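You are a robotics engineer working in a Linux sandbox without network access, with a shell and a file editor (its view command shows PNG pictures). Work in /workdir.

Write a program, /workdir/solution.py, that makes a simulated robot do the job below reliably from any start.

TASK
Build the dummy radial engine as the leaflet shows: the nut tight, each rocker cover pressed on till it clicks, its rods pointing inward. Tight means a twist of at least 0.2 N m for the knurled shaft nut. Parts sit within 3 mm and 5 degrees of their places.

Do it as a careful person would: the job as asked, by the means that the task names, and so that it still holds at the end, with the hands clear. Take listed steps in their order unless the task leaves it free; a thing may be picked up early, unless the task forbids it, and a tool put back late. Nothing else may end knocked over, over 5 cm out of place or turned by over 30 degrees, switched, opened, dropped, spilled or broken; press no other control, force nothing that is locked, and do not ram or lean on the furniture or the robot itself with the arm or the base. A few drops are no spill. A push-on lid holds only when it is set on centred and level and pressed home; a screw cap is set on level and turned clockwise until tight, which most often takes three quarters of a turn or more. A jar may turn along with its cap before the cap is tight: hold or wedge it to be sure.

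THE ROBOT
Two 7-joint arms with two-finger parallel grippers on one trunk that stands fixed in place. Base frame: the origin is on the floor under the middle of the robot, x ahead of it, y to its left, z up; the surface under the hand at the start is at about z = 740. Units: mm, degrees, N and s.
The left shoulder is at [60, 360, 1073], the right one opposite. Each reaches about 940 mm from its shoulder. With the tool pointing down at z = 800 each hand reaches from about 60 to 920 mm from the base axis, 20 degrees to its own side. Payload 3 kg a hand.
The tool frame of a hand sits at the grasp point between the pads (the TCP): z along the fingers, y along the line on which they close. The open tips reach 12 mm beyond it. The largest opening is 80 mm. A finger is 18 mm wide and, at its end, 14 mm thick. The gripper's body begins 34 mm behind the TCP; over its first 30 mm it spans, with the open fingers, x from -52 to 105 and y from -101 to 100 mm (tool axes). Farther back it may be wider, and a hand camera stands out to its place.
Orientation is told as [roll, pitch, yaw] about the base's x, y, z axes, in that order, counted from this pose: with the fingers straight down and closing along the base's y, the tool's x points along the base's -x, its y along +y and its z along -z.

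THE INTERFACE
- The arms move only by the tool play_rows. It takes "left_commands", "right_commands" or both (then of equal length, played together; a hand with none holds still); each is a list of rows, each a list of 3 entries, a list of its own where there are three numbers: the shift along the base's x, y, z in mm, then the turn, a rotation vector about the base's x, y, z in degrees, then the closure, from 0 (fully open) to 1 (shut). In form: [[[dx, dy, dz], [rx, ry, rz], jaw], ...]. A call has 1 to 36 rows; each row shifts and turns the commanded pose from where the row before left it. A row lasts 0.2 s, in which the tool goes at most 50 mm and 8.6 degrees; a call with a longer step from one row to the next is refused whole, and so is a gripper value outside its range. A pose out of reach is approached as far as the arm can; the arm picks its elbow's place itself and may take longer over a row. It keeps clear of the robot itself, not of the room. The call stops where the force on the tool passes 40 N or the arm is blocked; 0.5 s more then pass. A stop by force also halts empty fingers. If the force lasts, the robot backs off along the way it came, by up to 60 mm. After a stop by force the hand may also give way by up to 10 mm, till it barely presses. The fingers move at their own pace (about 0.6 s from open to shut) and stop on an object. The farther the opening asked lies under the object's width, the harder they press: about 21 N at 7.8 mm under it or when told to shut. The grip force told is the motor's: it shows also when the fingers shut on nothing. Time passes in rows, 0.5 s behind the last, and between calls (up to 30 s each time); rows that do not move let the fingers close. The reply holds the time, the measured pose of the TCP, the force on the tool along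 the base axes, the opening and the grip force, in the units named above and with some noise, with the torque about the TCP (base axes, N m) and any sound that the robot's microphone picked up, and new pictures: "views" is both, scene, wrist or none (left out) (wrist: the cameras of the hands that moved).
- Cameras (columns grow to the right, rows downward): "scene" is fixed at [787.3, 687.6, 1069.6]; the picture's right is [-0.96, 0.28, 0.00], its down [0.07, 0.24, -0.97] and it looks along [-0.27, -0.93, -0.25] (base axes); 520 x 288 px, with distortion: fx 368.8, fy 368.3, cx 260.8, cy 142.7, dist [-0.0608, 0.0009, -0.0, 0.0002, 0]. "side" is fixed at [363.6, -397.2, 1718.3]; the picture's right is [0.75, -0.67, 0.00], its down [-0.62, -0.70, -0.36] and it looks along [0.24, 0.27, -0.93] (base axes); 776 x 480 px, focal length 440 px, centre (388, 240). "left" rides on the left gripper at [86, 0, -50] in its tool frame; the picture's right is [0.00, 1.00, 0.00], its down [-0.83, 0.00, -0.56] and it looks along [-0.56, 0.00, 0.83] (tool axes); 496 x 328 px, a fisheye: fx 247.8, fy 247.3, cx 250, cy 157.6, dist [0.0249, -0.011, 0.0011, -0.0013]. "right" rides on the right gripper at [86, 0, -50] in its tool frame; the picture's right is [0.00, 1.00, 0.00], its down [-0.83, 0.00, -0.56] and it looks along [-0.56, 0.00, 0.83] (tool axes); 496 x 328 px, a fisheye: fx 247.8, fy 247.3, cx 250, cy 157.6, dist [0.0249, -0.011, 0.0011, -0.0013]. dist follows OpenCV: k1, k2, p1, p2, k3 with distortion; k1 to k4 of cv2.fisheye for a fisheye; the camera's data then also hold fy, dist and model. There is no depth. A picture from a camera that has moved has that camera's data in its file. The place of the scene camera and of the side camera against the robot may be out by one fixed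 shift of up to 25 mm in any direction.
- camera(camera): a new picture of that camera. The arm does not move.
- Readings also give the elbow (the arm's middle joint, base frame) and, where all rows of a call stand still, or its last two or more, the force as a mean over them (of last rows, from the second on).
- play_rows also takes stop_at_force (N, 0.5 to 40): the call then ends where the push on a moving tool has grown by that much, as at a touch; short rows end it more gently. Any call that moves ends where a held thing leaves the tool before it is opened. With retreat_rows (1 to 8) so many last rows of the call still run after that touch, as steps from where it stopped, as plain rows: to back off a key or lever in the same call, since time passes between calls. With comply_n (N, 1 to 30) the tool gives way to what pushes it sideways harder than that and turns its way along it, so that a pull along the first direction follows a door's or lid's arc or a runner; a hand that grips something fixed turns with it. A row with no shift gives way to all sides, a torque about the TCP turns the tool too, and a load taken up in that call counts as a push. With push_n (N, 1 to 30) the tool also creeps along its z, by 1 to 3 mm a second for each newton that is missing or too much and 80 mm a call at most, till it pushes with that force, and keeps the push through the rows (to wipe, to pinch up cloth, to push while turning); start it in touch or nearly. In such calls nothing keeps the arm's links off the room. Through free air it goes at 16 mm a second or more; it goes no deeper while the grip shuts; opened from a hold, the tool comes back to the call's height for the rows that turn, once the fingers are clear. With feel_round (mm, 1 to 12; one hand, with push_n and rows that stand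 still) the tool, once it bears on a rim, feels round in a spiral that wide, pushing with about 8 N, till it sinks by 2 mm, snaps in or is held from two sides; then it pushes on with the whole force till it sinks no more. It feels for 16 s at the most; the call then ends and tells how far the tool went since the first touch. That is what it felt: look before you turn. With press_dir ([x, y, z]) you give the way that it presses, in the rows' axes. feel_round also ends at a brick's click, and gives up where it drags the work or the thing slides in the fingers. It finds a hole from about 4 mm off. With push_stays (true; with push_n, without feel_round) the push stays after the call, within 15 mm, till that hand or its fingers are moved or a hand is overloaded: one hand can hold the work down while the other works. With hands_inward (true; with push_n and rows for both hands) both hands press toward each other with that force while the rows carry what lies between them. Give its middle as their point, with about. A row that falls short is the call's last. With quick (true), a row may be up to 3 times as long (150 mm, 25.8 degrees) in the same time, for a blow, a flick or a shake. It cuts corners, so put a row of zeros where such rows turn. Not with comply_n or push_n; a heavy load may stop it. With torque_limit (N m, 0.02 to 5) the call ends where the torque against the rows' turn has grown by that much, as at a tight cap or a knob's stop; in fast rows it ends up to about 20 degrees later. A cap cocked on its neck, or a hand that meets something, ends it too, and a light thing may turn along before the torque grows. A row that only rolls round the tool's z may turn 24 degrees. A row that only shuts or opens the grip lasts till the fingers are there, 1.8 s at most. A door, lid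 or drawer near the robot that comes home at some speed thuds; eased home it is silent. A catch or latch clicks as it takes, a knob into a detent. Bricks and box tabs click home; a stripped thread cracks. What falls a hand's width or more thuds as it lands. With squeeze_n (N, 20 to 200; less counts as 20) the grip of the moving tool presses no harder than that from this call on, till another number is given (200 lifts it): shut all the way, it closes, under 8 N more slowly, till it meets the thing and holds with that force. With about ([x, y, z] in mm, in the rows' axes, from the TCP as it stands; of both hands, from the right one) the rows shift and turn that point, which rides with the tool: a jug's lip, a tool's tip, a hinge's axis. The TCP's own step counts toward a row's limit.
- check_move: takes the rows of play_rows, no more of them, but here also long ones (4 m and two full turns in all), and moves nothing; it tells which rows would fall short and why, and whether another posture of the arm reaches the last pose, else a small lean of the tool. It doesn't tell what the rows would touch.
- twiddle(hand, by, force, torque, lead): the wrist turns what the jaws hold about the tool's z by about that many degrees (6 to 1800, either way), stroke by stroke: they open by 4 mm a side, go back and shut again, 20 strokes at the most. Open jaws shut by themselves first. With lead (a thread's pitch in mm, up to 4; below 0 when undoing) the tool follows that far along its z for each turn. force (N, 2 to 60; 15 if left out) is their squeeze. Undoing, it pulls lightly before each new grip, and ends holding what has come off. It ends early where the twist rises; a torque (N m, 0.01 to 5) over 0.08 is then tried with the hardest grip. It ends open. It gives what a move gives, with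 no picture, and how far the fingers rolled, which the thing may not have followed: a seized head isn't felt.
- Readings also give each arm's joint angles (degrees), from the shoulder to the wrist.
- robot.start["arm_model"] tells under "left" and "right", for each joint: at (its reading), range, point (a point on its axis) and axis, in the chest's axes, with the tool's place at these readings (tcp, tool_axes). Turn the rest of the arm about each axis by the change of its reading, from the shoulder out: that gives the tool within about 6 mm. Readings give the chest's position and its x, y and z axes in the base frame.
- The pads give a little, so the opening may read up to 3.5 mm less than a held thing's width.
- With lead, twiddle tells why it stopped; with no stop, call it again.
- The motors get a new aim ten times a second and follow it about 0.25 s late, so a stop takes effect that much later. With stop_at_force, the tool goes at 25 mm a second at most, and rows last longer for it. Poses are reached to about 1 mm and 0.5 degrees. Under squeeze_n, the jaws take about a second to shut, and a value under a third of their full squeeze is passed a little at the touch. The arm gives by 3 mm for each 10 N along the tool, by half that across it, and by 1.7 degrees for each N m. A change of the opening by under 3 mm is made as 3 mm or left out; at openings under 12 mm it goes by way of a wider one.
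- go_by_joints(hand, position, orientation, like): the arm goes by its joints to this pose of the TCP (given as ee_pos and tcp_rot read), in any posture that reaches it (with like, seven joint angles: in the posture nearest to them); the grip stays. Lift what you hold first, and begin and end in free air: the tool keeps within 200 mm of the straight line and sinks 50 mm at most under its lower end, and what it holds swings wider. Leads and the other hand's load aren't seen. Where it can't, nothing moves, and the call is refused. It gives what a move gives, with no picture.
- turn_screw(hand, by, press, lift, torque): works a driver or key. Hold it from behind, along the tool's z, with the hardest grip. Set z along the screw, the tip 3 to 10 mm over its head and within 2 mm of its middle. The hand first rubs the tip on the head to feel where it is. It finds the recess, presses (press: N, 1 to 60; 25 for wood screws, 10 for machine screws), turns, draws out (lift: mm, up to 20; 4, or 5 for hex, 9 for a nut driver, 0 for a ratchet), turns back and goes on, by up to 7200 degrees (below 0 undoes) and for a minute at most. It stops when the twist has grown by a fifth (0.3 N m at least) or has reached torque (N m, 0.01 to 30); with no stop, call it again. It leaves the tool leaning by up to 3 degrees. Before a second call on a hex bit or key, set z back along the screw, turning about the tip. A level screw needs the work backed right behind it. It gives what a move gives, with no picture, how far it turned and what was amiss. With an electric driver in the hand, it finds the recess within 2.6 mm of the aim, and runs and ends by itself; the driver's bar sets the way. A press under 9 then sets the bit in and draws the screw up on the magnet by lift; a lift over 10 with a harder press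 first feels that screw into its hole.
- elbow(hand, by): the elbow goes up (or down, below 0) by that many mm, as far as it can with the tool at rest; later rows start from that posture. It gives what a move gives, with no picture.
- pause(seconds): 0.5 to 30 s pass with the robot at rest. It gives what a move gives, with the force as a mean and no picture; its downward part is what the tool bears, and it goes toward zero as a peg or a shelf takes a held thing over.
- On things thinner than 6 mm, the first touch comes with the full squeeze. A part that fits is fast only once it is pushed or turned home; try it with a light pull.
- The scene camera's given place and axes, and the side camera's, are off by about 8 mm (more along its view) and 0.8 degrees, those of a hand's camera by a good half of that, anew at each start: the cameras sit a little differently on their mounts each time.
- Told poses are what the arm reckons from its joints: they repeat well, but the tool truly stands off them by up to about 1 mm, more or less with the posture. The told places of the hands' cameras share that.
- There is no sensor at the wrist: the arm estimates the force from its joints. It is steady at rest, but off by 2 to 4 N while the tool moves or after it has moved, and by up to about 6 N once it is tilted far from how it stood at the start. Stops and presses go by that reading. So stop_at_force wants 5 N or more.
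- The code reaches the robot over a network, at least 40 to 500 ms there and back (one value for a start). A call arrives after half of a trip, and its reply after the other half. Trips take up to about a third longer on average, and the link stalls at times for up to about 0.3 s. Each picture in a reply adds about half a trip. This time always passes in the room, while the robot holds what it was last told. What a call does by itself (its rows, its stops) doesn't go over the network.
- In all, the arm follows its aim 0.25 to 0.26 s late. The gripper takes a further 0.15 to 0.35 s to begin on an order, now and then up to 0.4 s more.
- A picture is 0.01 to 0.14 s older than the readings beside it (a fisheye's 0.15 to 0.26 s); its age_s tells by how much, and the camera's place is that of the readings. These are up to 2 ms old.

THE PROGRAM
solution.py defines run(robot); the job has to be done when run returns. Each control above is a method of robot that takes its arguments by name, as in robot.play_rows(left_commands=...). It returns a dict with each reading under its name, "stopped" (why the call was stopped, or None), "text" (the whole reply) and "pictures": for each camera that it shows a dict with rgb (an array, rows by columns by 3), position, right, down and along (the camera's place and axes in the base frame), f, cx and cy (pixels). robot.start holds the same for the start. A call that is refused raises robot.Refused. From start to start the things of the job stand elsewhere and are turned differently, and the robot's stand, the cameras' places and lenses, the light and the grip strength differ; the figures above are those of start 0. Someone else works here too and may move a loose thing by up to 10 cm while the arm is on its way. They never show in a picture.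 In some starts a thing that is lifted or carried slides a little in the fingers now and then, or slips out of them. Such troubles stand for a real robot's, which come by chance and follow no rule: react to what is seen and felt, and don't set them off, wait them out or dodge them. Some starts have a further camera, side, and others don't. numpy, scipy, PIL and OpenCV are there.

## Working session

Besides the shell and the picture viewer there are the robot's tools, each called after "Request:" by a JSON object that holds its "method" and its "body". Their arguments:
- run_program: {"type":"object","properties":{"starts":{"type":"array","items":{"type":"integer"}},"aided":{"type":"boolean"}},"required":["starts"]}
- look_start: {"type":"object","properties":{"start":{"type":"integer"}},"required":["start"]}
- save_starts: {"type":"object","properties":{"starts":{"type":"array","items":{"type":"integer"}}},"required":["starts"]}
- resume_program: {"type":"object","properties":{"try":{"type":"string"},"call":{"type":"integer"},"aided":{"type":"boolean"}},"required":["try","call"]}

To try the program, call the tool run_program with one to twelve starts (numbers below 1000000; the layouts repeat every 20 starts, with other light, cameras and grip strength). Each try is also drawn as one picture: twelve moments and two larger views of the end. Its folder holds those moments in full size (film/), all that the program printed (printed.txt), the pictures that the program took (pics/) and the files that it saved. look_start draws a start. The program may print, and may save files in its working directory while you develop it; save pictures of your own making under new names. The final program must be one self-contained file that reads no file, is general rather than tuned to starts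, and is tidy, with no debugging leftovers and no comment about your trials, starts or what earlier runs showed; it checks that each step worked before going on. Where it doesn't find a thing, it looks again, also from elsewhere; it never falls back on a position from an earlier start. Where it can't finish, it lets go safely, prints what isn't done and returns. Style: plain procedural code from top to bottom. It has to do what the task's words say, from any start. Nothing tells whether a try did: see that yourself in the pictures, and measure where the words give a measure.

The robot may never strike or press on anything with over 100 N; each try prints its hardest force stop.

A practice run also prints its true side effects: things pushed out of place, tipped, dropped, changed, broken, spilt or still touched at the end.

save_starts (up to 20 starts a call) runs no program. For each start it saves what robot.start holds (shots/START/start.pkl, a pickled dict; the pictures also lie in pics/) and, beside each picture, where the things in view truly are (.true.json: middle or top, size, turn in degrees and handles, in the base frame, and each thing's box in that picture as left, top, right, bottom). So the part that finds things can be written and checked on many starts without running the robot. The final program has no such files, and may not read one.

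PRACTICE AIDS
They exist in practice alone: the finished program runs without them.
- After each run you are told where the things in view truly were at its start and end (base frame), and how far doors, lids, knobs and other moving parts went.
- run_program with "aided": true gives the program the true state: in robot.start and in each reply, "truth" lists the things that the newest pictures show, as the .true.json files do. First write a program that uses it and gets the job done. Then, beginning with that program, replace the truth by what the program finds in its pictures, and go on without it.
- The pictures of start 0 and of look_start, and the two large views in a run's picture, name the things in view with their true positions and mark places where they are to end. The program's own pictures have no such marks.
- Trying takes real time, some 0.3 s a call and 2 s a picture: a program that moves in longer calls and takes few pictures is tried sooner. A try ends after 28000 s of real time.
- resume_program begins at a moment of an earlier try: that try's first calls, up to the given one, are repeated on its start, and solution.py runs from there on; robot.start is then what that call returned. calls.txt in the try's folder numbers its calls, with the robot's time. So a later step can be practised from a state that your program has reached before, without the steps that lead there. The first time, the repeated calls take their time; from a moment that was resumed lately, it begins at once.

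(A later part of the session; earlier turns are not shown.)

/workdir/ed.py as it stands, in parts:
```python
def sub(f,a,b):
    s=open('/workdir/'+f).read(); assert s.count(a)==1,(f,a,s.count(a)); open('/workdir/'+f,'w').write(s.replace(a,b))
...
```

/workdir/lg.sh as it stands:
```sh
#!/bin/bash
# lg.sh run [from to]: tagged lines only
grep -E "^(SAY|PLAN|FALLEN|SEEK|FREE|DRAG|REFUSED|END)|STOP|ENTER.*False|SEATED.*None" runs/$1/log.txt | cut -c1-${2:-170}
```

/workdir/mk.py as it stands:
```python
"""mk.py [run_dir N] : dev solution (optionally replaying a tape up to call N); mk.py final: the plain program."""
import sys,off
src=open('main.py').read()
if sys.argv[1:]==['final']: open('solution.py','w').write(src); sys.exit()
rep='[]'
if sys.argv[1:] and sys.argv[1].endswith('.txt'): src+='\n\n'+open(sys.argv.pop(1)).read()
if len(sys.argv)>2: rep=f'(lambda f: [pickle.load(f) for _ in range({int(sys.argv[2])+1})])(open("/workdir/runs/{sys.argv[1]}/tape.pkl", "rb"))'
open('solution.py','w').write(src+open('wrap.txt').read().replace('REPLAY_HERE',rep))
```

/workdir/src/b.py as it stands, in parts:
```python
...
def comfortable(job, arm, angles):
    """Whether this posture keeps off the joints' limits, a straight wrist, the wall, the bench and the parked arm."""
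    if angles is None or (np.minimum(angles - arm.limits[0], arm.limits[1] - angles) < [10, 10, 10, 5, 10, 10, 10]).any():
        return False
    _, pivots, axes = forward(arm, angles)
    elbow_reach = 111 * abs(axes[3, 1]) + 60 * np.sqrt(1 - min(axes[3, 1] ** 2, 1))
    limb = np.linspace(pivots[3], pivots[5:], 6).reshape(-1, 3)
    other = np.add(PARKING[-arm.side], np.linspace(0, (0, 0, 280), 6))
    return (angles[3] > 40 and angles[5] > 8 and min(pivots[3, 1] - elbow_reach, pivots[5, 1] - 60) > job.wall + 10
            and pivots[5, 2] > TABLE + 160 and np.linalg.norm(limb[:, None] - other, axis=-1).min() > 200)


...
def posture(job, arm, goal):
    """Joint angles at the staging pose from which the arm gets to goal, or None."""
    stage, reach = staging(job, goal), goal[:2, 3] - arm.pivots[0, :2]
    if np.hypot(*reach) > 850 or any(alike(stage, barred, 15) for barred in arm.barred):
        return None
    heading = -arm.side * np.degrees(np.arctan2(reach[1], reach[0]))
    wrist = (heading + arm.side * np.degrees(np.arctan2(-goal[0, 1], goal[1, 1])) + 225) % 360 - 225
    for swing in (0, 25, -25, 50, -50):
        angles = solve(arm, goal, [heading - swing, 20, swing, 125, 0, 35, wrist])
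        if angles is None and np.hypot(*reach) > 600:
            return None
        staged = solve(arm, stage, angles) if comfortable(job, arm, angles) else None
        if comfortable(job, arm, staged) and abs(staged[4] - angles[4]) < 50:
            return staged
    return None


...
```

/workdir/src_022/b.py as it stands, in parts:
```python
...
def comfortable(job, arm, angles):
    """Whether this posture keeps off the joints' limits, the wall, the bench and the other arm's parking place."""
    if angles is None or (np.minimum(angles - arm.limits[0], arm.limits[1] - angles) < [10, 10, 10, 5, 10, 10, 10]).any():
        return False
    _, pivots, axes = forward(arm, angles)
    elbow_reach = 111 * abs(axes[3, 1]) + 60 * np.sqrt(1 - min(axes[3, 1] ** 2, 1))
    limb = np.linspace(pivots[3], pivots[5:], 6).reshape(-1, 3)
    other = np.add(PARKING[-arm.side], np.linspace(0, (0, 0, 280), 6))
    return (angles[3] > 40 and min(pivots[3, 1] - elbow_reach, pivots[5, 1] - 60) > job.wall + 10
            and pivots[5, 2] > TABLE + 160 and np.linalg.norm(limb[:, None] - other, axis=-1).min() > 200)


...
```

```bash
cd /workdir; export OMP_NUM_THREADS=1 OPENBLAS_NUM_THREADS=1; python3 - <<'E'
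from ed import *
sub('b.py','''"""Whether this posture keeps off the joints' limits, a straight wrist, the wall, the bench and the parked arm."""''','''"""Whether this posture keeps off the joints' limits, the wall, the bench and the other arm's parking place."""''')
sub('b.py','angles[3] > 40 and angles[5] > 8 and min(','angles[3] > 40 and min(')
sub('b.py','''    """Joint angles at the staging pose from which the arm gets to goal, or None."""''','''    """Joint angles at the staging pose from which the arm gets to goal without flipping its wrist, or None."""''')
sub('b.py','''        if comfortable(job, arm, staged) and abs(staged[4] - angles[4]) < 50:
''','''        if comfortable(job, arm, staged) and (abs(staged[4] - angles[4]) < 50
                                              or abs(staged[5] * np.sin(np.radians(staged[4]))) < 4):
''')
E
cat ed.py; time python3 tplan.py
```

```text
def sub(f,a,b):
    s=open('/workdir/'+f).read(); assert s.count(a)==1,(f,a,s.count(a)); open('/workdir/'+f,'w').write(s.replace(a,b))
def func(f,name,new):
    """replace the top-level def name (up to the next top-level statement) by new"""
    import re
    s=open('/workdir/'+f).read(); m=re.search(r'^def '+name+r'\(.*?(?=\n\n\n|\n*\Z)',s,re.S|re.M); assert m,name
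    if new: s=s[:m.start()]+new.strip('\n')+s[m.end():]
    else: s=s[:m.start()]+s[m.end():].lstrip('\n')
    open('/workdir/'+f,'w').write(s.rstrip('\n')+'\n')
0 n18 [6, 6]8 cyl:r0r0r0r0r0r0r0 cra:[l c8 t10 702]l0 ign:r0 gea:l0 sha:r0 roc:r0l0r3r3r0r5[r c13 t20 87]r0 t48 carry[85, 125, 125, 75, 125, 85, 95, 75, 135, 125, 125, 125, 115, 125, 95, 135, 85, 145, 75, 85]
1 n18 [6, 6]8 cyl:l0l0l1l0l0l1l1 cra:l0 ign:r0 gea:[r c11 t20 926]r0 sha:l0 roc:r0l0r3r3r3l2[r c12 t20 328]r0 t59 carry[75, 75, 75, 125, 85, 145, 135, 135, 125, 75, 125, 125, 85, 125, 135, 95, 135, 95, 145, 85]
2 n18 [6, 6]8 cyl:r0r0r0r0r0r0r1 cra:l0 ign:r0 gea:l0 sha:r0 roc:r0r0r0r0r0r7[r c13 t10 309]r0 t34 carry[95, 125, 85, 125, 85, 125, 85, 135, 125, 125, 125, 125, 125, 135, 85, 125, 85, 125, 85]
3 n18 [6, 6]8 cyl:r0r0r0r0r0r0r1 cra:r0 ign:r0 gea:l0 sha:r0 roc:r0r0l0r3r3r6[r c18 t10 50]r0 t30 carry[115, 125, 75, 125, 85, 125, 95, 135, 125, 125, 125, 95, 85, 125, 95, 105, 85, 105, 85]
4 n18 [6, 6]8 cyl:l0l0l0r0r0r1r1 cra:l0 ign:r0 gea:l0 sha:r0 roc:r0r3r0r3r3l4[r c11 t20 308]r0 t23 carry[75, 85, 85, 75, 125, 125, 125, 135, 125, 125, 125, 85, 135, 85, 135, 95, 135, 145, 125]
5 n18 [6, 6]8 cyl:r0r0r0r0r0r0r1 cra:l0 ign:l0 gea:l0 sha:[r c10 t40 64]r0 roc:r0r0l0r3r3r3[r c13 t20 99]r0 t38 carry[105, 125, 75, 125, 75, 125, 125, 135, 125, 125, 115, 125, 125, 85, 125, 95, 105, 95, 105, 85]
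6 n18 [6, 6]8 cyl:l0r0r0r0r0r0r1 cra:r0 ign:r0 gea:l0 sha:r0 roc:r0r0l0r3r3r5r7 t31 carry[75, 85, 105, 125, 85, 125, 125, 135, 125, 125, 125, 95, 85, 125, 95, 125, 115, 95]
7 n18 [6, 6]8 cyl:r0r0r0r0r0r1[l c10 t10 592]l0 cra:l0 ign:l0 gea:l0 sha:[r c4 t10 202]r0 roc:r0r3r3r3r3r3[r c9 t10 307]r0 t27 carry[75, 85, 85, 125, 85, 125, 75, 115, 135, 125, 125, 125, 125, 125, 95, 135, 95, 135, 95, 135, 115]
8 n18 [6, 6]8 cyl:r0l0r0r0r0r0r1 cra:l0 ign:l0 gea:l0 sha:[r c6 t20 45]r0 roc:r0r0r0r0r2r6r6 t22 carry[125, 75, 125, 75, 125, 85, 105, 135, 125, -205, 205, 95, 125, 115, 125, 85, 125, 95, 125, 125]
9 n18 [6, 6]8 cyl:r0r0r0r0r0r0[l c9 t10 601]l0 cra:l0 ign:r0 gea:r0 sha:r0 roc:r0r0r3l2r5l6[r c18 t40 49]r0 t36 carry[125, 75, 75, 125, 85, 125, 75, 85, 135, 125, 125, 125, 125, 85, 135, 105, 145, 95, 145, 95]
10 n18 [6, 6]8 cyl:r0r0r0r0r1r1l1 cra:l0 ign:r0 gea:l0 sha:l0 roc:r0r0r2r2r6r0[r c9 t10 316]r0 t34 carry[75, 85, 125, 75, 125, 85, 125, 135, 125, 125, 125, 85, 125, 95, 135, 85, 85, 85, 85]
11 n18 [6, 6]8 cyl:l0l0r0r0r0l0r1 cra:r0 ign:r0 gea:r0 sha:r0 roc:r3r3r3r3r3[r c10 t10 310]r0[r c15 t20 89]r0 t63 carry[125, 155, 125, 75, 75, 75, 125, 135, 125, 125, 125, 135, 95, 95, 95, 135, 95, 125, 95, 125]
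12 n18 [6, 6]8 cyl:r0r0r0r0r0[l c6 t0 676]l0l1 cra:l0 ign:r0 gea:r0 sha:r0 roc:r0r3r3l2r3r3[r c13 t10 328]r0 t71 carry[95, 85, 75, 125, 85, 85, 155, 85, 175, 125, 125, 125, 125, 95, 135, 95, 95, 95, 135, 115]
13 n18 [6, 6]8 cyl:r0r0r0r0r0r0r1 cra:l0 ign:r0 gea:r0 sha:r0 roc:r3r3l2l2r5r6[r c13 t20 308]r0 t48 carry[115, 115, 85, 115, 85, 125, 125, 135, 135, 125, 125, 125, 95, 135, 85, 135, 85, 135, 115]
14 n18 [6, 6]8 cyl:l0l0r0r0r0l0r1 cra:r0 ign:[r c9 t0 101]r0 gea:r0 sha:r0 roc:r3r0r3r3l6[r c11 t20 311]r0[r c13 t20 80]r0 t54 carry[155, 125, 125, 75, 75, 75, 135, 135, 75, 125, 125, 125, 135, 95, 95, 95, 145, 125, 125, 95, 125]
15 n18 [6, 6]8 cyl:l0l0l1r0r0[r c6 t0 677]r0r0 cra:r0 ign:r0 gea:r0 sha:[r c10 t40 63]r0 roc:r0r3r3r3r3l2[r c12 t10 318]r0 t61 carry[75, 85, 75, 85, 125, 65, 125, 125, 135, 125, 125, 95, 125, 85, 95, 135, 95, 135, 125, 95, 125]
16 n18 [6, 6]8 cyl:l0r0r0r5r0l0[l c6 t0 612][l c5 t0 723][l c5 t0 700][l c5 t0 700][l c5 t0 700][l c5 t0 700][l c5 t0 700][l c5 t0 700][l c5 t0 700][l c5 t0 700][l c5 t0 700][l c5 t0 700][l c5 t0 700][l c5 t0 700] cra:l0 ign:r0 gea:r0 sha:r0 roc:r5r3r3r3r3[r c10 t10 313]r2[r c14 t20 100]r0 t90 carry[135, 75, 75, 105, 115, 125, 65, 65, 65, 65, 65, 65, 65, 65, 65, 65, 65, 65, 65, 65, 165, 125, 125, 125, 145, 125, 95, 95, 135, 85, 125, 75, 95]
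17 n18 [6, 6]8 cyl:l0l0l0l0r0r0r1 cra:r0 ign:r0 gea:l0 sha:r0 roc:r0r3r3l2r6[l c9 t10 307]l0[r c15 t40 74]r0 t35 carry[75, 85, 125, 65, 125, 85, 125, 145, 135, 125, 125, 85, 125, 95, 115, 85, 105, 85, 145, 105]
18 n18 [6, 6]8 cyl:r0r0l1l0r0[l c6 t0 652]r0r1 cra:r0 ign:r0 gea:l0 sha:r0 roc:r0r0r3r3r5r6[r c12 t20 102]r0 t26 carry[75, 85, 75, 85, 125, 65, 125, 135, 135, 125, 125, 125, 95, 85, 135, 95, 155, 85, 75, 125]
19 n18 [6, 6]8 cyl:r0r0r0r0r0r0r1 cra:r0 ign:l0 gea:l0 sha:r0 roc:r0l0r3r3r3l6[r c13 t10 303]r0 t28 carry[85, 85, 125, 75, 125, 85, 125, 145, 125, 135, 125, 85, 135, 95, 135, 95, 95, 135, 85]Traceback (most recent call last):
  File "<stdin>", line 2, in <module>
  File "/workdir/ed.py", line 2, in sub
    s=open('/workdir/'+f).read(); assert s.count(a)==1,(f,a,s.count(a)); open('/workdir/'+f,'w').write(s.replace(a,b))
      ~~~~^^^^^^^^^^^^^^^
FileNotFoundError: [Errno 2] No such file or directory: '/workdir/b.py'

real	7m15.152s
user	11m2.025s
sys	0m53.060s
```

```bash
cd /workdir; export OMP_NUM_THREADS=1 OPENBLAS_NUM_THREADS=1; python3 - <<'E' && time python3 tplan.py
from ed import *
sub('src/b.py','''"""Whether this posture keeps off the joints' limits, a straight wrist, the wall, the bench and the parked arm."""''','''"""Whether this posture keeps off the joints' limits, the wall, the bench and the other arm's parking place."""''')
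sub('src/b.py','angles[3] > 40 and angles[5] > 8 and min(','angles[3] > 40 and min(')
sub('src/b.py','''    """Joint angles at the staging pose from which the arm gets to goal, or None."""''','''    """Joint angles at the staging pose from which the arm gets to goal without flipping its wrist, or None."""''')
sub('src/b.py','''        if comfortable(job, arm, staged) and abs(staged[4] - angles[4]) < 50:
''','''        if comfortable(job, arm, staged) and (abs(staged[4] - angles[4]) < 50
                                              or abs(staged[5] * np.sin(np.radians(staged[4]))) < 4):
''')
E
```

```text
0 n18 [6, 6]8 cyl:r0r0r0r0r0r0r0 cra:[l c8 t10 702]l0 ign:r0 gea:l0 sha:r0 roc:r0r0r2r3r0r5r7 t24 carry[85, 125, 125, 75, 125, 85, 95, 75, 135, 125, 125, 125, 115, 125, 95, 135, 85, 145, 95]
1 n18 [6, 6]8 cyl:l0l0l0l0l0l1l1 cra:l0 ign:r0 gea:l0 sha:l0 roc:r0r0r0r0r3r2[r c12 t20 328]r0 t23 carry[75, 75, 75, 125, 85, 145, 135, 135, 125, 125, 125, 85, 125, 125, 85, 135, 95, 145, 85]
2 n18 [6, 6]8 cyl:r0r0r0r0r0r0r1 cra:l0 ign:r0 gea:l0 sha:r0 roc:r0r0r0r0r0r7[r c13 t10 309]r0 t23 carry[95, 125, 85, 125, 85, 125, 85, 135, 125, 125, 125, 125, 125, 135, 85, 125, 85, 125, 85]
3 n18 [6, 6]8 cyl:r0r0r0r0r0r0r1 cra:r0 ign:r0 gea:l0 sha:r0 roc:r0r0r0r0r3r6[r c18 t10 50]r0 t23 carry[115, 125, 75, 125, 85, 125, 95, 135, 125, 125, 125, 125, 85, 135, 85, 95, 85, 105, 85]
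4 n18 [6, 6]8 cyl:l0l0l0l0l0l1l1 cra:l0 ign:r0 gea:l0 sha:r0 roc:r0r3r0r0r3r4[r c11 t20 308]r0 t38 carry[75, 85, 85, 75, 135, 125, 125, 135, 125, 125, 125, 85, 135, 85, 125, 95, 135, 145, 125]
5 n18 [6, 6]8 cyl:l0l0l0l0l0l0l1 cra:l0 ign:r0 gea:l0 sha:[r c6 t10 64]r0 roc:r0r0r0r0r0r3r7 t41 carry[75, 85, 75, 125, 75, 145, 125, 135, 125, 125, 105, 125, 125, 95, 125, 85, 125, 95, 95]
6 n18 [6, 6]8 cyl:l0l0l0l0l0l0l1 cra:l0 ign:r0 gea:l0 sha:r0 roc:r0r0r0r0r0r5r7 t30 carry[75, 85, 75, 125, 75, 155, 125, 135, 125, 125, 125, 125, 85, 155, 85, 125, 115, 95]
7 n18 [6, 6]8 cyl:l0l0l0l0l0l1[l c10 t10 592]l0 cra:l0 ign:r0 gea:r0 sha:r0 roc:r0r0r0r0r3r3[r c9 t10 307]r0 t39 carry[75, 85, 75, 125, 75, 145, 65, 85, 135, 125, 125, 125, 125, 115, 125, 85, 125, 95, 135, 115]
8 n18 [6, 6]8 cyl:r0l0r0r0r0r0r1 cra:l0 ign:l0 gea:l0 sha:[r c6 t20 45]r0 roc:r0r0r0r0r2r6r6 t40 carry[125, 75, 125, 75, 125, 85, 105, 135, 125, -205, 205, 95, 125, 115, 125, 85, 125, 95, 125, 125]
9 n18 [6, 6]8 cyl:r0r0r0r0r0r0[l c9 t10 601]l0 cra:l0 ign:r0 gea:r0 sha:r0 roc:r0r0r0r2r5r6[r c18 t40 49]r0 t37 carry[125, 75, 75, 125, 85, 125, 65, 85, 135, 125, 125, 125, 125, 85, 125, 125, 145, 85, 145, 95]
10 n18 [6, 6]8 cyl:r0r0r0r0r1r1l1 cra:l0 ign:r0 gea:l0 sha:r0 roc:r0r0r2r2r6r0[r c9 t10 316]r0 t35 carry[75, 85, 125, 75, 125, 85, 125, 135, 125, 125, 125, 85, 125, 95, 135, 85, 85, 85, 85]
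11 n18 [6, 6]8 cyl:l0l0l0l0l0r1r1 cra:r0 ign:r0 gea:r0 sha:r0 roc:r2r0r0r3r3r6[r c9 t10 89]r0 t33 carry[75, 75, 85, 125, 125, 125, 135, 135, 125, 125, 125, 135, 115, 85, 95, 135, 85, 95, 125]
12 n18 [6, 6]8 cyl:r0r0r0r0r0[l c6 t0 676]l0l1 cra:l0 ign:r0 gea:r0 sha:r0 roc:r0r0r0r2r3r2r2 t35 carry[85, 85, 75, 125, 85, 65, 145, 85, 175, 125, 125, 125, 125, 85, 125, 115, 125, 85, 105]
13 n18 [6, 6]8 cyl:r0r0r0r0r0r0r1 cra:l0 ign:r0 gea:r0 sha:r0 roc:r0r0r2r2r5r6[r c13 t20 308]r0 t42 carry[125, 115, 85, 115, 85, 125, 125, 135, 135, 125, 125, 125, 85, 135, 105, 135, 85, 135, 115]
14 n18 [6, 6]8 cyl:l0l0l0l0l0l1l1 cra:l0 ign:r0 gea:r0 sha:r0 roc:r2r0r0r0l6[r c9 t0 311]r0[r c10 t0 80]r0 t38 carry[75, 85, 85, 125, 125, 145, 135, 135, 125, 125, 125, 135, 125, 85, 85, 145, 115, 125, 85, 125]
15 n18 [6, 6]8 cyl:l0l0l0l0l1[l c6 t0 677]r0r0 cra:r0 ign:r0 gea:r0 sha:[r c4 t10 63]r0 roc:r0r0r2r0r3r2[r c12 t10 318]r0 t32 carry[75, 85, 65, 125, 135, 65, 125, 125, 135, 125, 125, 65, 125, 125, 85, 135, 85, 135, 105, 95, 125]
16 n18 [6, 6]8 cyl:l0l0l0l0l1r1[r c9 t10 604]r0 cra:r0 ign:r0 gea:r0 sha:r0 roc:r2r3r0r3r0r7[r c10 t10 313]r0 t22 carry[75, 75, 85, 115, 135, 135, 95, 145, 135, 125, 125, 125, 125, 125, 85, 95, 125, 85, 105, 125]
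17 n18 [6, 6]8 cyl:l0l0l0l0r0r1r1 cra:r0 ign:r0 gea:l0 sha:r0 roc:r0r0r0r2r6[r c9 t10 307]r0[r c15 t40 74]r0 t24 carry[75, 85, 125, 65, 125, 85, 125, 145, 135, 125, 125, 85, 125, 85, 135, 85, 85, 85, 145, 105]
18 n18 [6, 6]8 cyl:l0l0l0l1l0[l c6 t0 652]r0r1 cra:r0 ign:r0 gea:l0 sha:r0 roc:r0r0l0r0r5r7r6 t34 carry[75, 85, 75, 85, 125, 65, 125, 135, 135, 125, 125, 125, 125, 85, 125, 85, 155, 85, 125]
19 n18 [6, 6]8 cyl:r0r0r0r0r0r0r1 cra:r0 ign:r0 gea:l0 sha:r0 roc:r0r0r0r0r0l6[r c13 t10 303]r0 t35 carry[85, 85, 125, 75, 125, 85, 125, 145, 155, 135, 125, 115, 125, 85, 125, 85, 95, 135, 85]
NOSOLVE 1 right [ 555.11 -278.44  755.71] [  0.    12.   177.42] [   9.2     3.54    0.    144.74   -7.05   20.11 -161.84]
NOSOLVE 0 right [ 532.75 -273.8   755.71] [   0.     12.   -160.04] [ -14.57    0.62   25.    148.82    5.32   18.86 -194.43]
NOSOLVE 17 right [ 481.74 -229.27  755.38] [  0. -10.  40.] [ 17.37  -4.8    0.   154.35  10.5   21.3  -32.11]
real	5m31.151s
user	9m12.421s
sys	0m53.634s
```

```bash
cd /workdir; export OMP_NUM_THREADS=1 OPENBLAS_NUM_THREADS=1; cp -r src src_023; python3 mk.py; tail -5 solution.py
```

```text
    except Exception:
        if offline:
            raise
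        shout(traceback.format_exc()[-600:])
    say("END cpu %.0f" % (time.process_time() - t))
```

Request:
{"method": "run_program", "body": {"starts": [101,104,111,116]}}

```text
start 101: the program ran to its end; ended at 1100 s after 466 calls; force stops 0; side effects: none; picture: runs/023_start101/film.png
truly, at the start (base frame, mm): engine backplate middle [578.0, -80.0, 787.0], turned -90.0 degrees; finned cylinder middle [417.0, 67.0, 755.0], turned -8.0 degrees; finned cylinder middle [615.0, 72.0, 755.0], turned 11.0 degrees; finned cylinder middle [457.0, 128.0, 755.0], turned 1.0 degrees; finned cylinder middle [658.0, 154.0, 755.0], turned 14.0 degrees; finned cylinder middle [431.0, 190.0, 755.0], turned -14.0 degrees; finned cylinder middle [553.0, 160.0, 755.0], turned -1.0 degrees; finned cylinder middle [538.0, 294.0, 755.0], turned -20.0 degrees; crankcase front middle [776.0, 273.0, 754.0], turned -2.0 degrees; ignition ring middle [737.0, -416.0, 744.0], turned 110.0 degrees; gear housing middle [414.0, 385.0, 752.0], turned -161.0 degrees; rocker cover middle [407.0, -217.0, 746.0], turned 16.0 degrees; rocker cover middle [644.0, -219.0, 746.0], turned 14.0 degrees; rocker cover middle [435.0, -287.0, 746.0], turned -30.0 degrees; rocker cover middle [542.0, -276.0, 746.0], turned -2.0 degrees; rocker cover middle [397.0, -350.0, 746.0], turned -5.0 degrees
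truly, at the end (base frame, mm): engine backplate middle [567.0, -81.0, 787.0], turned -102.0 degrees; finned cylinder middle [566.0, -19.0, 775.0], turned 91.0 degrees; finned cylinder middle [616.0, -41.0, 775.0], turned 40.0 degrees; finned cylinder middle [518.0, -43.0, 775.0], turned 143.0 degrees; finned cylinder middle [506.0, -97.0, 775.0], turned -166.0 degrees; finned cylinder middle [595.0, -138.0, 775.0], turned -64.0 degrees; finned cylinder middle [629.0, -95.0, 775.0], turned -12.0 degrees; finned cylinder middle [541.0, -138.0, 775.0], turned -115.0 degrees; crankcase front middle [568.0, -81.0, 782.0], turned -59.0 degrees; ignition ring middle [568.0, -82.0, 786.0], turned 96.0 degrees; gear housing middle [568.0, -81.0, 808.0], turned -174.0 degrees; rocker cover middle [634.0, -96.0, 790.0], turned -12.0 degrees; rocker cover middle [500.0, -98.0, 790.0], turned -166.0 degrees; rocker cover middle [566.0, -13.0, 790.0], turned 91.0 degrees; rocker cover middle [513.0, -39.0, 790.0], turned 143.0 degrees; rocker cover middle [620.0, -38.0, 790.0], turned 39.0 degrees
#466 The engine is built.

start 104: the program ran to its end; ended at 1162 s after 508 calls; force stops 0; side effects: none; picture: runs/023_start104/film.png
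truly, at the start (base frame, mm): engine backplate middle [476.0, -90.0, 787.0], turned 95.0 degrees; finned cylinder middle [358.0, 53.0, 755.0], turned 6.0 degrees; finned cylinder middle [488.0, 66.0, 755.0], turned 7.0 degrees; finned cylinder middle [355.0, 134.0, 755.0], turned -15.0 degrees; finned cylinder middle [581.0, 89.0, 755.0], turned -28.0 degrees; finned cylinder middle [382.0, 198.0, 755.0], turned -4.0 degrees; finned cylinder middle [490.0, 136.0, 755.0], turned -37.0 degrees; finned cylinder middle [443.0, 280.0, 755.0], turned -18.0 degrees; crankcase front middle [751.0, 218.0, 754.0], turned 155.0 degrees; ignition ring middle [643.0, -273.0, 744.0], turned 25.0 degrees; gear housing middle [696.0, 120.0, 752.0], turned -142.0 degrees; rocker cover middle [411.0, -239.0, 746.0], turned -6.0 degrees; rocker cover middle [520.0, -234.0, 746.0], turned -3.0 degrees; rocker cover middle [405.0, -296.0, 746.0], turned -20.0 degrees; rocker cover middle [501.0, -287.0, 746.0], turned -7.0 degrees; rocker cover middle [473.0, -415.0, 746.0], turned -20.0 degrees
truly, at the end (base frame, mm): engine backplate middle [473.0, -88.0, 787.0], turned 70.0 degrees; finned cylinder middle [507.0, -35.0, 775.0], turned 58.0 degrees; finned cylinder middle [419.0, -121.0, 775.0], turned -149.0 degrees; finned cylinder middle [452.0, -28.0, 775.0], turned 109.0 degrees; finned cylinder middle [517.0, -133.0, 775.0], turned -47.0 degrees; finned cylinder middle [466.0, -150.0, 775.0], turned -97.0 degrees; finned cylinder middle [536.0, -81.0, 775.0], turned 6.0 degrees; finned cylinder middle [414.0, -67.0, 775.0], turned 160.0 degrees; crankcase front middle [473.0, -88.0, 782.0], turned 58.0 degrees; ignition ring middle [473.0, -88.0, 786.0], turned -70.0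 degrees; gear housing middle [473.0, -87.0, 808.0], turned 120.0 degrees; rocker cover middle [465.0, -156.0, 790.0], turned -97.0 degrees; rocker cover middle [414.0, -124.0, 790.0], turned -148.0 degrees; rocker cover middle [450.0, -23.0, 790.0], turned 109.0 degrees; rocker cover middle [408.0, -65.0, 790.0], turned 160.0 degrees; rocker cover middle [509.0, -30.0, 790.0], turned 58.0 degrees
#185 Looking again: a gear housing is not where it was
#337 Looking again: the engine is not where it was
#508 The engine is built.

start 111: the program ran to its end; ended at 884 s after 404 calls; force stops 0; side effects: none; picture: runs/023_start111/film.png
truly, at the start (base frame, mm): engine backplate middle [441.0, -135.0, 787.0], turned -93.0 degrees; finned cylinder middle [317.0, 17.0, 755.0], turned 1.0 degrees; finned cylinder middle [484.0, 17.0, 755.0], turned -6.0 degrees; finned cylinder middle [319.0, 75.0, 755.0], turned -4.0 degrees; finned cylinder middle [419.0, 72.0, 755.0], turned -1.0 degrees; finned cylinder middle [315.0, 143.0, 755.0], turned -8.0 degrees; finned cylinder middle [437.0, 177.0, 755.0], turned -22.0 degrees; finned cylinder middle [339.0, 243.0, 755.0], turned 26.0 degrees; crankcase front middle [590.0, 91.0, 754.0], turned 161.0 degrees; ignition ring middle [549.0, -348.0, 744.0], turned 176.0 degrees; gear housing middle [544.0, 229.0, 752.0], turned -23.0 degrees; rocker cover middle [324.0, -286.0, 746.0], turned -9.0 degrees; rocker cover middle [437.0, -286.0, 746.0], turned 3.0 degrees; rocker cover middle [360.0, -340.0, 746.0], turned 7.0 degrees; rocker cover middle [437.0, -346.0, 746.0], turned -2.0 degrees; rocker cover middle [448.0, -469.0, 746.0], turned 20.0 degrees
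truly, at the end (base frame, mm): engine backplate middle [442.0, -136.0, 787.0], turned -100.0 degrees; finned cylinder middle [390.0, -100.0, 775.0], turned 144.0 degrees; finned cylinder middle [381.0, -153.0, 775.0], turned -164.0 degrees; finned cylinder middle [472.0, -192.0, 775.0], turned -60.0 degrees; finned cylinder middle [438.0, -74.0, 775.0], turned 93.0 degrees; finned cylinder middle [504.0, -146.0, 775.0], turned -10.0 degrees; finned cylinder middle [489.0, -94.0, 775.0], turned 41.0 degrees; finned cylinder middle [418.0, -195.0, 775.0], turned -112.0 degrees; crankcase front middle [442.0, -137.0, 782.0], turned -106.0 degrees; ignition ring middle [442.0, -137.0, 786.0], turned -89.0 degrees; gear housing middle [442.0, -137.0, 808.0], turned -20.0 degrees; rocker cover middle [416.0, -200.0, 790.0], turned -112.0 degrees; rocker cover middle [386.0, -97.0, 790.0], turned 145.0 degrees; rocker cover middle [493.0, -91.0, 790.0], turned 41.0 degrees; rocker cover middle [438.0, -68.0, 790.0], turned 94.0 degrees; rocker cover middle [475.0, -196.0, 790.0], turned -61.0 degrees
#404 The engine is built.

start 116: the program ran to its end; ended at 2203 s after 920 calls; force stops 1, the hardest at 40 N; side effects: none; picture: runs/023_start116/film.png
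truly, at the start (base frame, mm): engine backplate middle [405.0, -179.0, 787.0], turned 90.0 degrees; finned cylinder middle [339.0, -34.0, 755.0], turned -8.0 degrees; finned cylinder middle [453.0, -44.0, 755.0], turned -4.0 degrees; finned cylinder middle [349.0, 26.0, 755.0], turned -11.0 degrees; finned cylinder middle [451.0, 26.0, 755.0], turned 9.0 degrees; finned cylinder middle [349.0, 87.0, 755.0], turned -15.0 degrees; finned cylinder middle [489.0, 143.0, 755.0], turned -18.0 degrees; finned cylinder middle [326.0, 156.0, 755.0], turned -2.0 degrees; crankcase front middle [564.0, 26.0, 754.0], turned 96.0 degrees; ignition ring middle [549.0, -428.0, 744.0], turned -150.0 degrees; gear housing middle [627.0, 173.0, 752.0], turned 32.0 degrees; rocker cover middle [372.0, -339.0, 746.0], turned 8.0 degrees; rocker cover middle [491.0, -324.0, 746.0], turned -19.0 degrees; rocker cover middle [355.0, -389.0, 746.0], turned -2.0 degrees; rocker cover middle [435.0, -402.0, 746.0], turned 2.0 degrees; rocker cover middle [307.0, -455.0, 746.0], turned 15.0 degrees
truly, at the end (base frame, mm): engine backplate middle [413.0, -181.0, 787.0], turned 86.0 degrees; finned cylinder middle [351.0, -176.0, 775.0], turned 176.0 degrees; finned cylinder middle [370.0, -226.0, 775.0], turned -133.0 degrees; finned cylinder middle [378.0, -129.0, 775.0], turned 125.0 degrees; finned cylinder middle [432.0, -121.0, 775.0], turned 73.0 degrees; finned cylinder middle [467.0, -212.0, 775.0], turned -30.0 degrees; finned cylinder middle [422.0, -243.0, 775.0], turned -82.0 degrees; finned cylinder middle [472.0, -158.0, 775.0], turned 21.0 degrees; crankcase front middle [413.0, -180.0, 782.0], turned 63.0 degrees; ignition ring middle [413.0, -180.0, 786.0], turned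 -168.0 degrees; gear housing middle [413.0, -180.0, 808.0], turned 173.0 degrees; rocker cover middle [372.0, -339.0, 746.0], turned 8.0 degrees; rocker cover middle [491.0, -324.0, 746.0], turned -19.0 degrees; rocker cover middle [355.0, -389.0, 746.0], turned -2.0 degrees; rocker cover middle [435.0, -402.0, 746.0], turned 2.0 degrees; rocker cover middle [307.0, -455.0, 746.0], turned 15.0 degrees
#148 Looking again: the cylinder slipped out of the fingers
#421 Looking again: the nut has not run down tight
#459 Looking again: the nut is not between the fingers
#552 Looking again: the nut is not between the fingers
#645 Looking again: the nut is not between the fingers
#688 Looking again: the nut is not between the fingers
#803 Looking again: the nut has not run down tight
#918 Looking again: the nut has not run down tight
#918 Stopping: too much went wrong
#920 Not done: 7 x rocker cover not mounted; the nut is not tight
```

```bash
cd /workdir; ./lg.sh 023_start116 | sed -n 1,200p | cut -c1-150; grep -n "PLAN shaft" runs/023_start*/log.txt
```

```text
PLAN cylinder left hold 0 cost 0 w 28/42 tilt 0 from [473.31  29.67 740.  ] 9 seat 2
PLAN cylinder left hold 0 cost 0 w 28/42 tilt 0 from [348.76 154.86 740.  ] -2 seat 1
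PLAN cylinder left hold 0 cost 0 w 28/42 tilt 0 from [371.1   80.39 740.  ] -14 seat 0
PLAN cylinder left hold 0 cost 0 w 28/42 tilt 0 from [371.14  20.95 740.  ] -11 seat 3
PLAN cylinder left hold 1 cost 3 w 28/42 tilt 0 from [510.68 135.26 740.  ] -18 seat -1
PLAN cylinder right hold 1 cost 3 w 28/42 tilt 0 from [362.53 -37.69 740.  ] -7 seat -3
PLAN cylinder right hold [   0.  -10. -110.] cost 9 w 69/80 tilt 0 from [475.39 -46.01 740.  ] -4 RELAY
FREE [405.    35.   755.98] [  0. -10.   0.] tilt 0 fall 0
#148 359.7 r3 [452.9, -41.3, 824.5] [-0.2, -9.9, -109.7] op 31.7 0.1 F [0.6, 0.8, 0.9] T -0.06  STOP stopped in row 3 (right hand): the held thing lef
SAY Looking again: the cylinder slipped out of the fingers
FALLEN cylinder q 0.64 spot [479.75   0.64 757.19] at [481.75  -1.17 755.72] [131.  -3. -31.] tilt 131
SEEK cylinder [481.25  -3.29 757.67] True
PLAN cylinder left hold [ -0. -20.  30.] cost 48 w 69/80 tilt 131 from [502.24  -5.2  763.09] -31 RELAY
FREE [430.    90.   788.23] [  0.  76. 180.] tilt 45 fall 20
FALLEN cylinder q 0.64 spot [420.35  70.35 760.01] at [418.82  62.98 755.6 ] [-90.  -3.  76.] tilt 90
SEEK cylinder [433.47  94.15 752.  ] True
PLAN cylinder right hold [  0. -20.   0.] cost 18 w 68/80 tilt 90 from [432.79  80.13 756.62] 76 RELAY
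FREE [405.   35.  770.1] [ 0. 56.  0.] tilt 20 fall 10
FALLEN cylinder q 0.75 spot [408.05  33.41 756.21] at [408.36  34.16 749.13] [-1.  1. 68.] tilt 1
SEEK cylinder [403.39  39.2  752.  ] True
PLAN cylinder right hold 0 cost 0 w 28/42 tilt 0 from [415.93  52.57 740.  ] 68 seat -2
PLAN crankcase front right hold 0 cost 0 w 40/54 tilt 0 from [563.18  25.19 740.  ] 0 seat 0
PLAN ignition ring right hold 0 cost 0 w 59/73 tilt 0 from [ 549.38 -427.91  740.  ] 0 seat 0
PLAN gear housing right hold 0 cost 0 w 44/58 tilt 0 from [626.82 172.75 740.  ] 0 seat 4
PLAN shaft nut right hold 0 cost 0 w 26/40 tilt 0 from [ 459.54 -517.64  740.  ] 0 seat 1
SAY Looking again: the nut has not run down tight
#458 1149.5 r1 [404.5, -177.0, 834.3] [-0.5, 0.2, -30.4] op 0.0 29.8 F [0.0, 0.6, 2.1] T -0.07  STOP stopped in row 1 (right hand): the held thing lef
SAY Looking again: the nut is not between the fingers
#489 1232.2 r11 [423.5, -187.2, 834.1] [0.0, 0.0, 52.1] op 25.6 41.9 F [-0.6, -1.4, -0.2] T -0.02  STOP stopped in row 10 (right hand): the force on t
#549 1356.1 r11 [423.3, -184.4, 834.5] [0.2, -0.1, 135.7] op 0.0 30.1 F [3.3, -0.7, 0.7] T -0.19  STOP stopped in row 6 (right hand): the held thing l
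SAY Looking again: the nut is not between the fingers
#643 1577.4 r1 [432.6, -213.8, 835.0] [0.1, -0.4, -23.1] op 0.0 32.1 F [1.7, -1.5, -0.1] T -0.06  STOP stopped in row 1 (right hand): the held thing l
SAY Looking again: the nut is not between the fingers
#685 1684.3 r11 [412.6, -210.6, 834.5] [0.2, -0.1, 115.1] op 0.0 32.8 F [0.9, 0.2, 1.8] T -0.16  STOP stopped in row 6 (right hand): the held thing le
SAY Looking again: the nut is not between the fingers
SAY Looking again: the nut has not run down tight
SAY Looking again: the nut has not run down tight
SAY Stopping: too much went wrong
SAY Not done: 7 x rocker cover not mounted; the nut is not tight
END cpu 267
runs/023_start101/log.txt:355:PLAN shaft nut left hold 0 cost 0 w 26/40 tilt 0 from [ 401.13 -132.56  740.  ] 0 seat 1
runs/023_start104/log.txt:393:PLAN shaft nut right hold 0 cost 0 w 26/40 tilt 0 from [ 658.67 -416.68  740.  ] 0 seat 1
runs/023_start111/log.txt:324:PLAN shaft nut right hold 0 cost 0 w 26/40 tilt 0 from [ 563.81 -498.06  740.  ] -105 seat 1
runs/023_start116/log.txt:522:PLAN shaft nut right hold 0 cost 0 w 26/40 tilt 0 from [ 459.54 -517.64  740.  ] 0 seat 1
```

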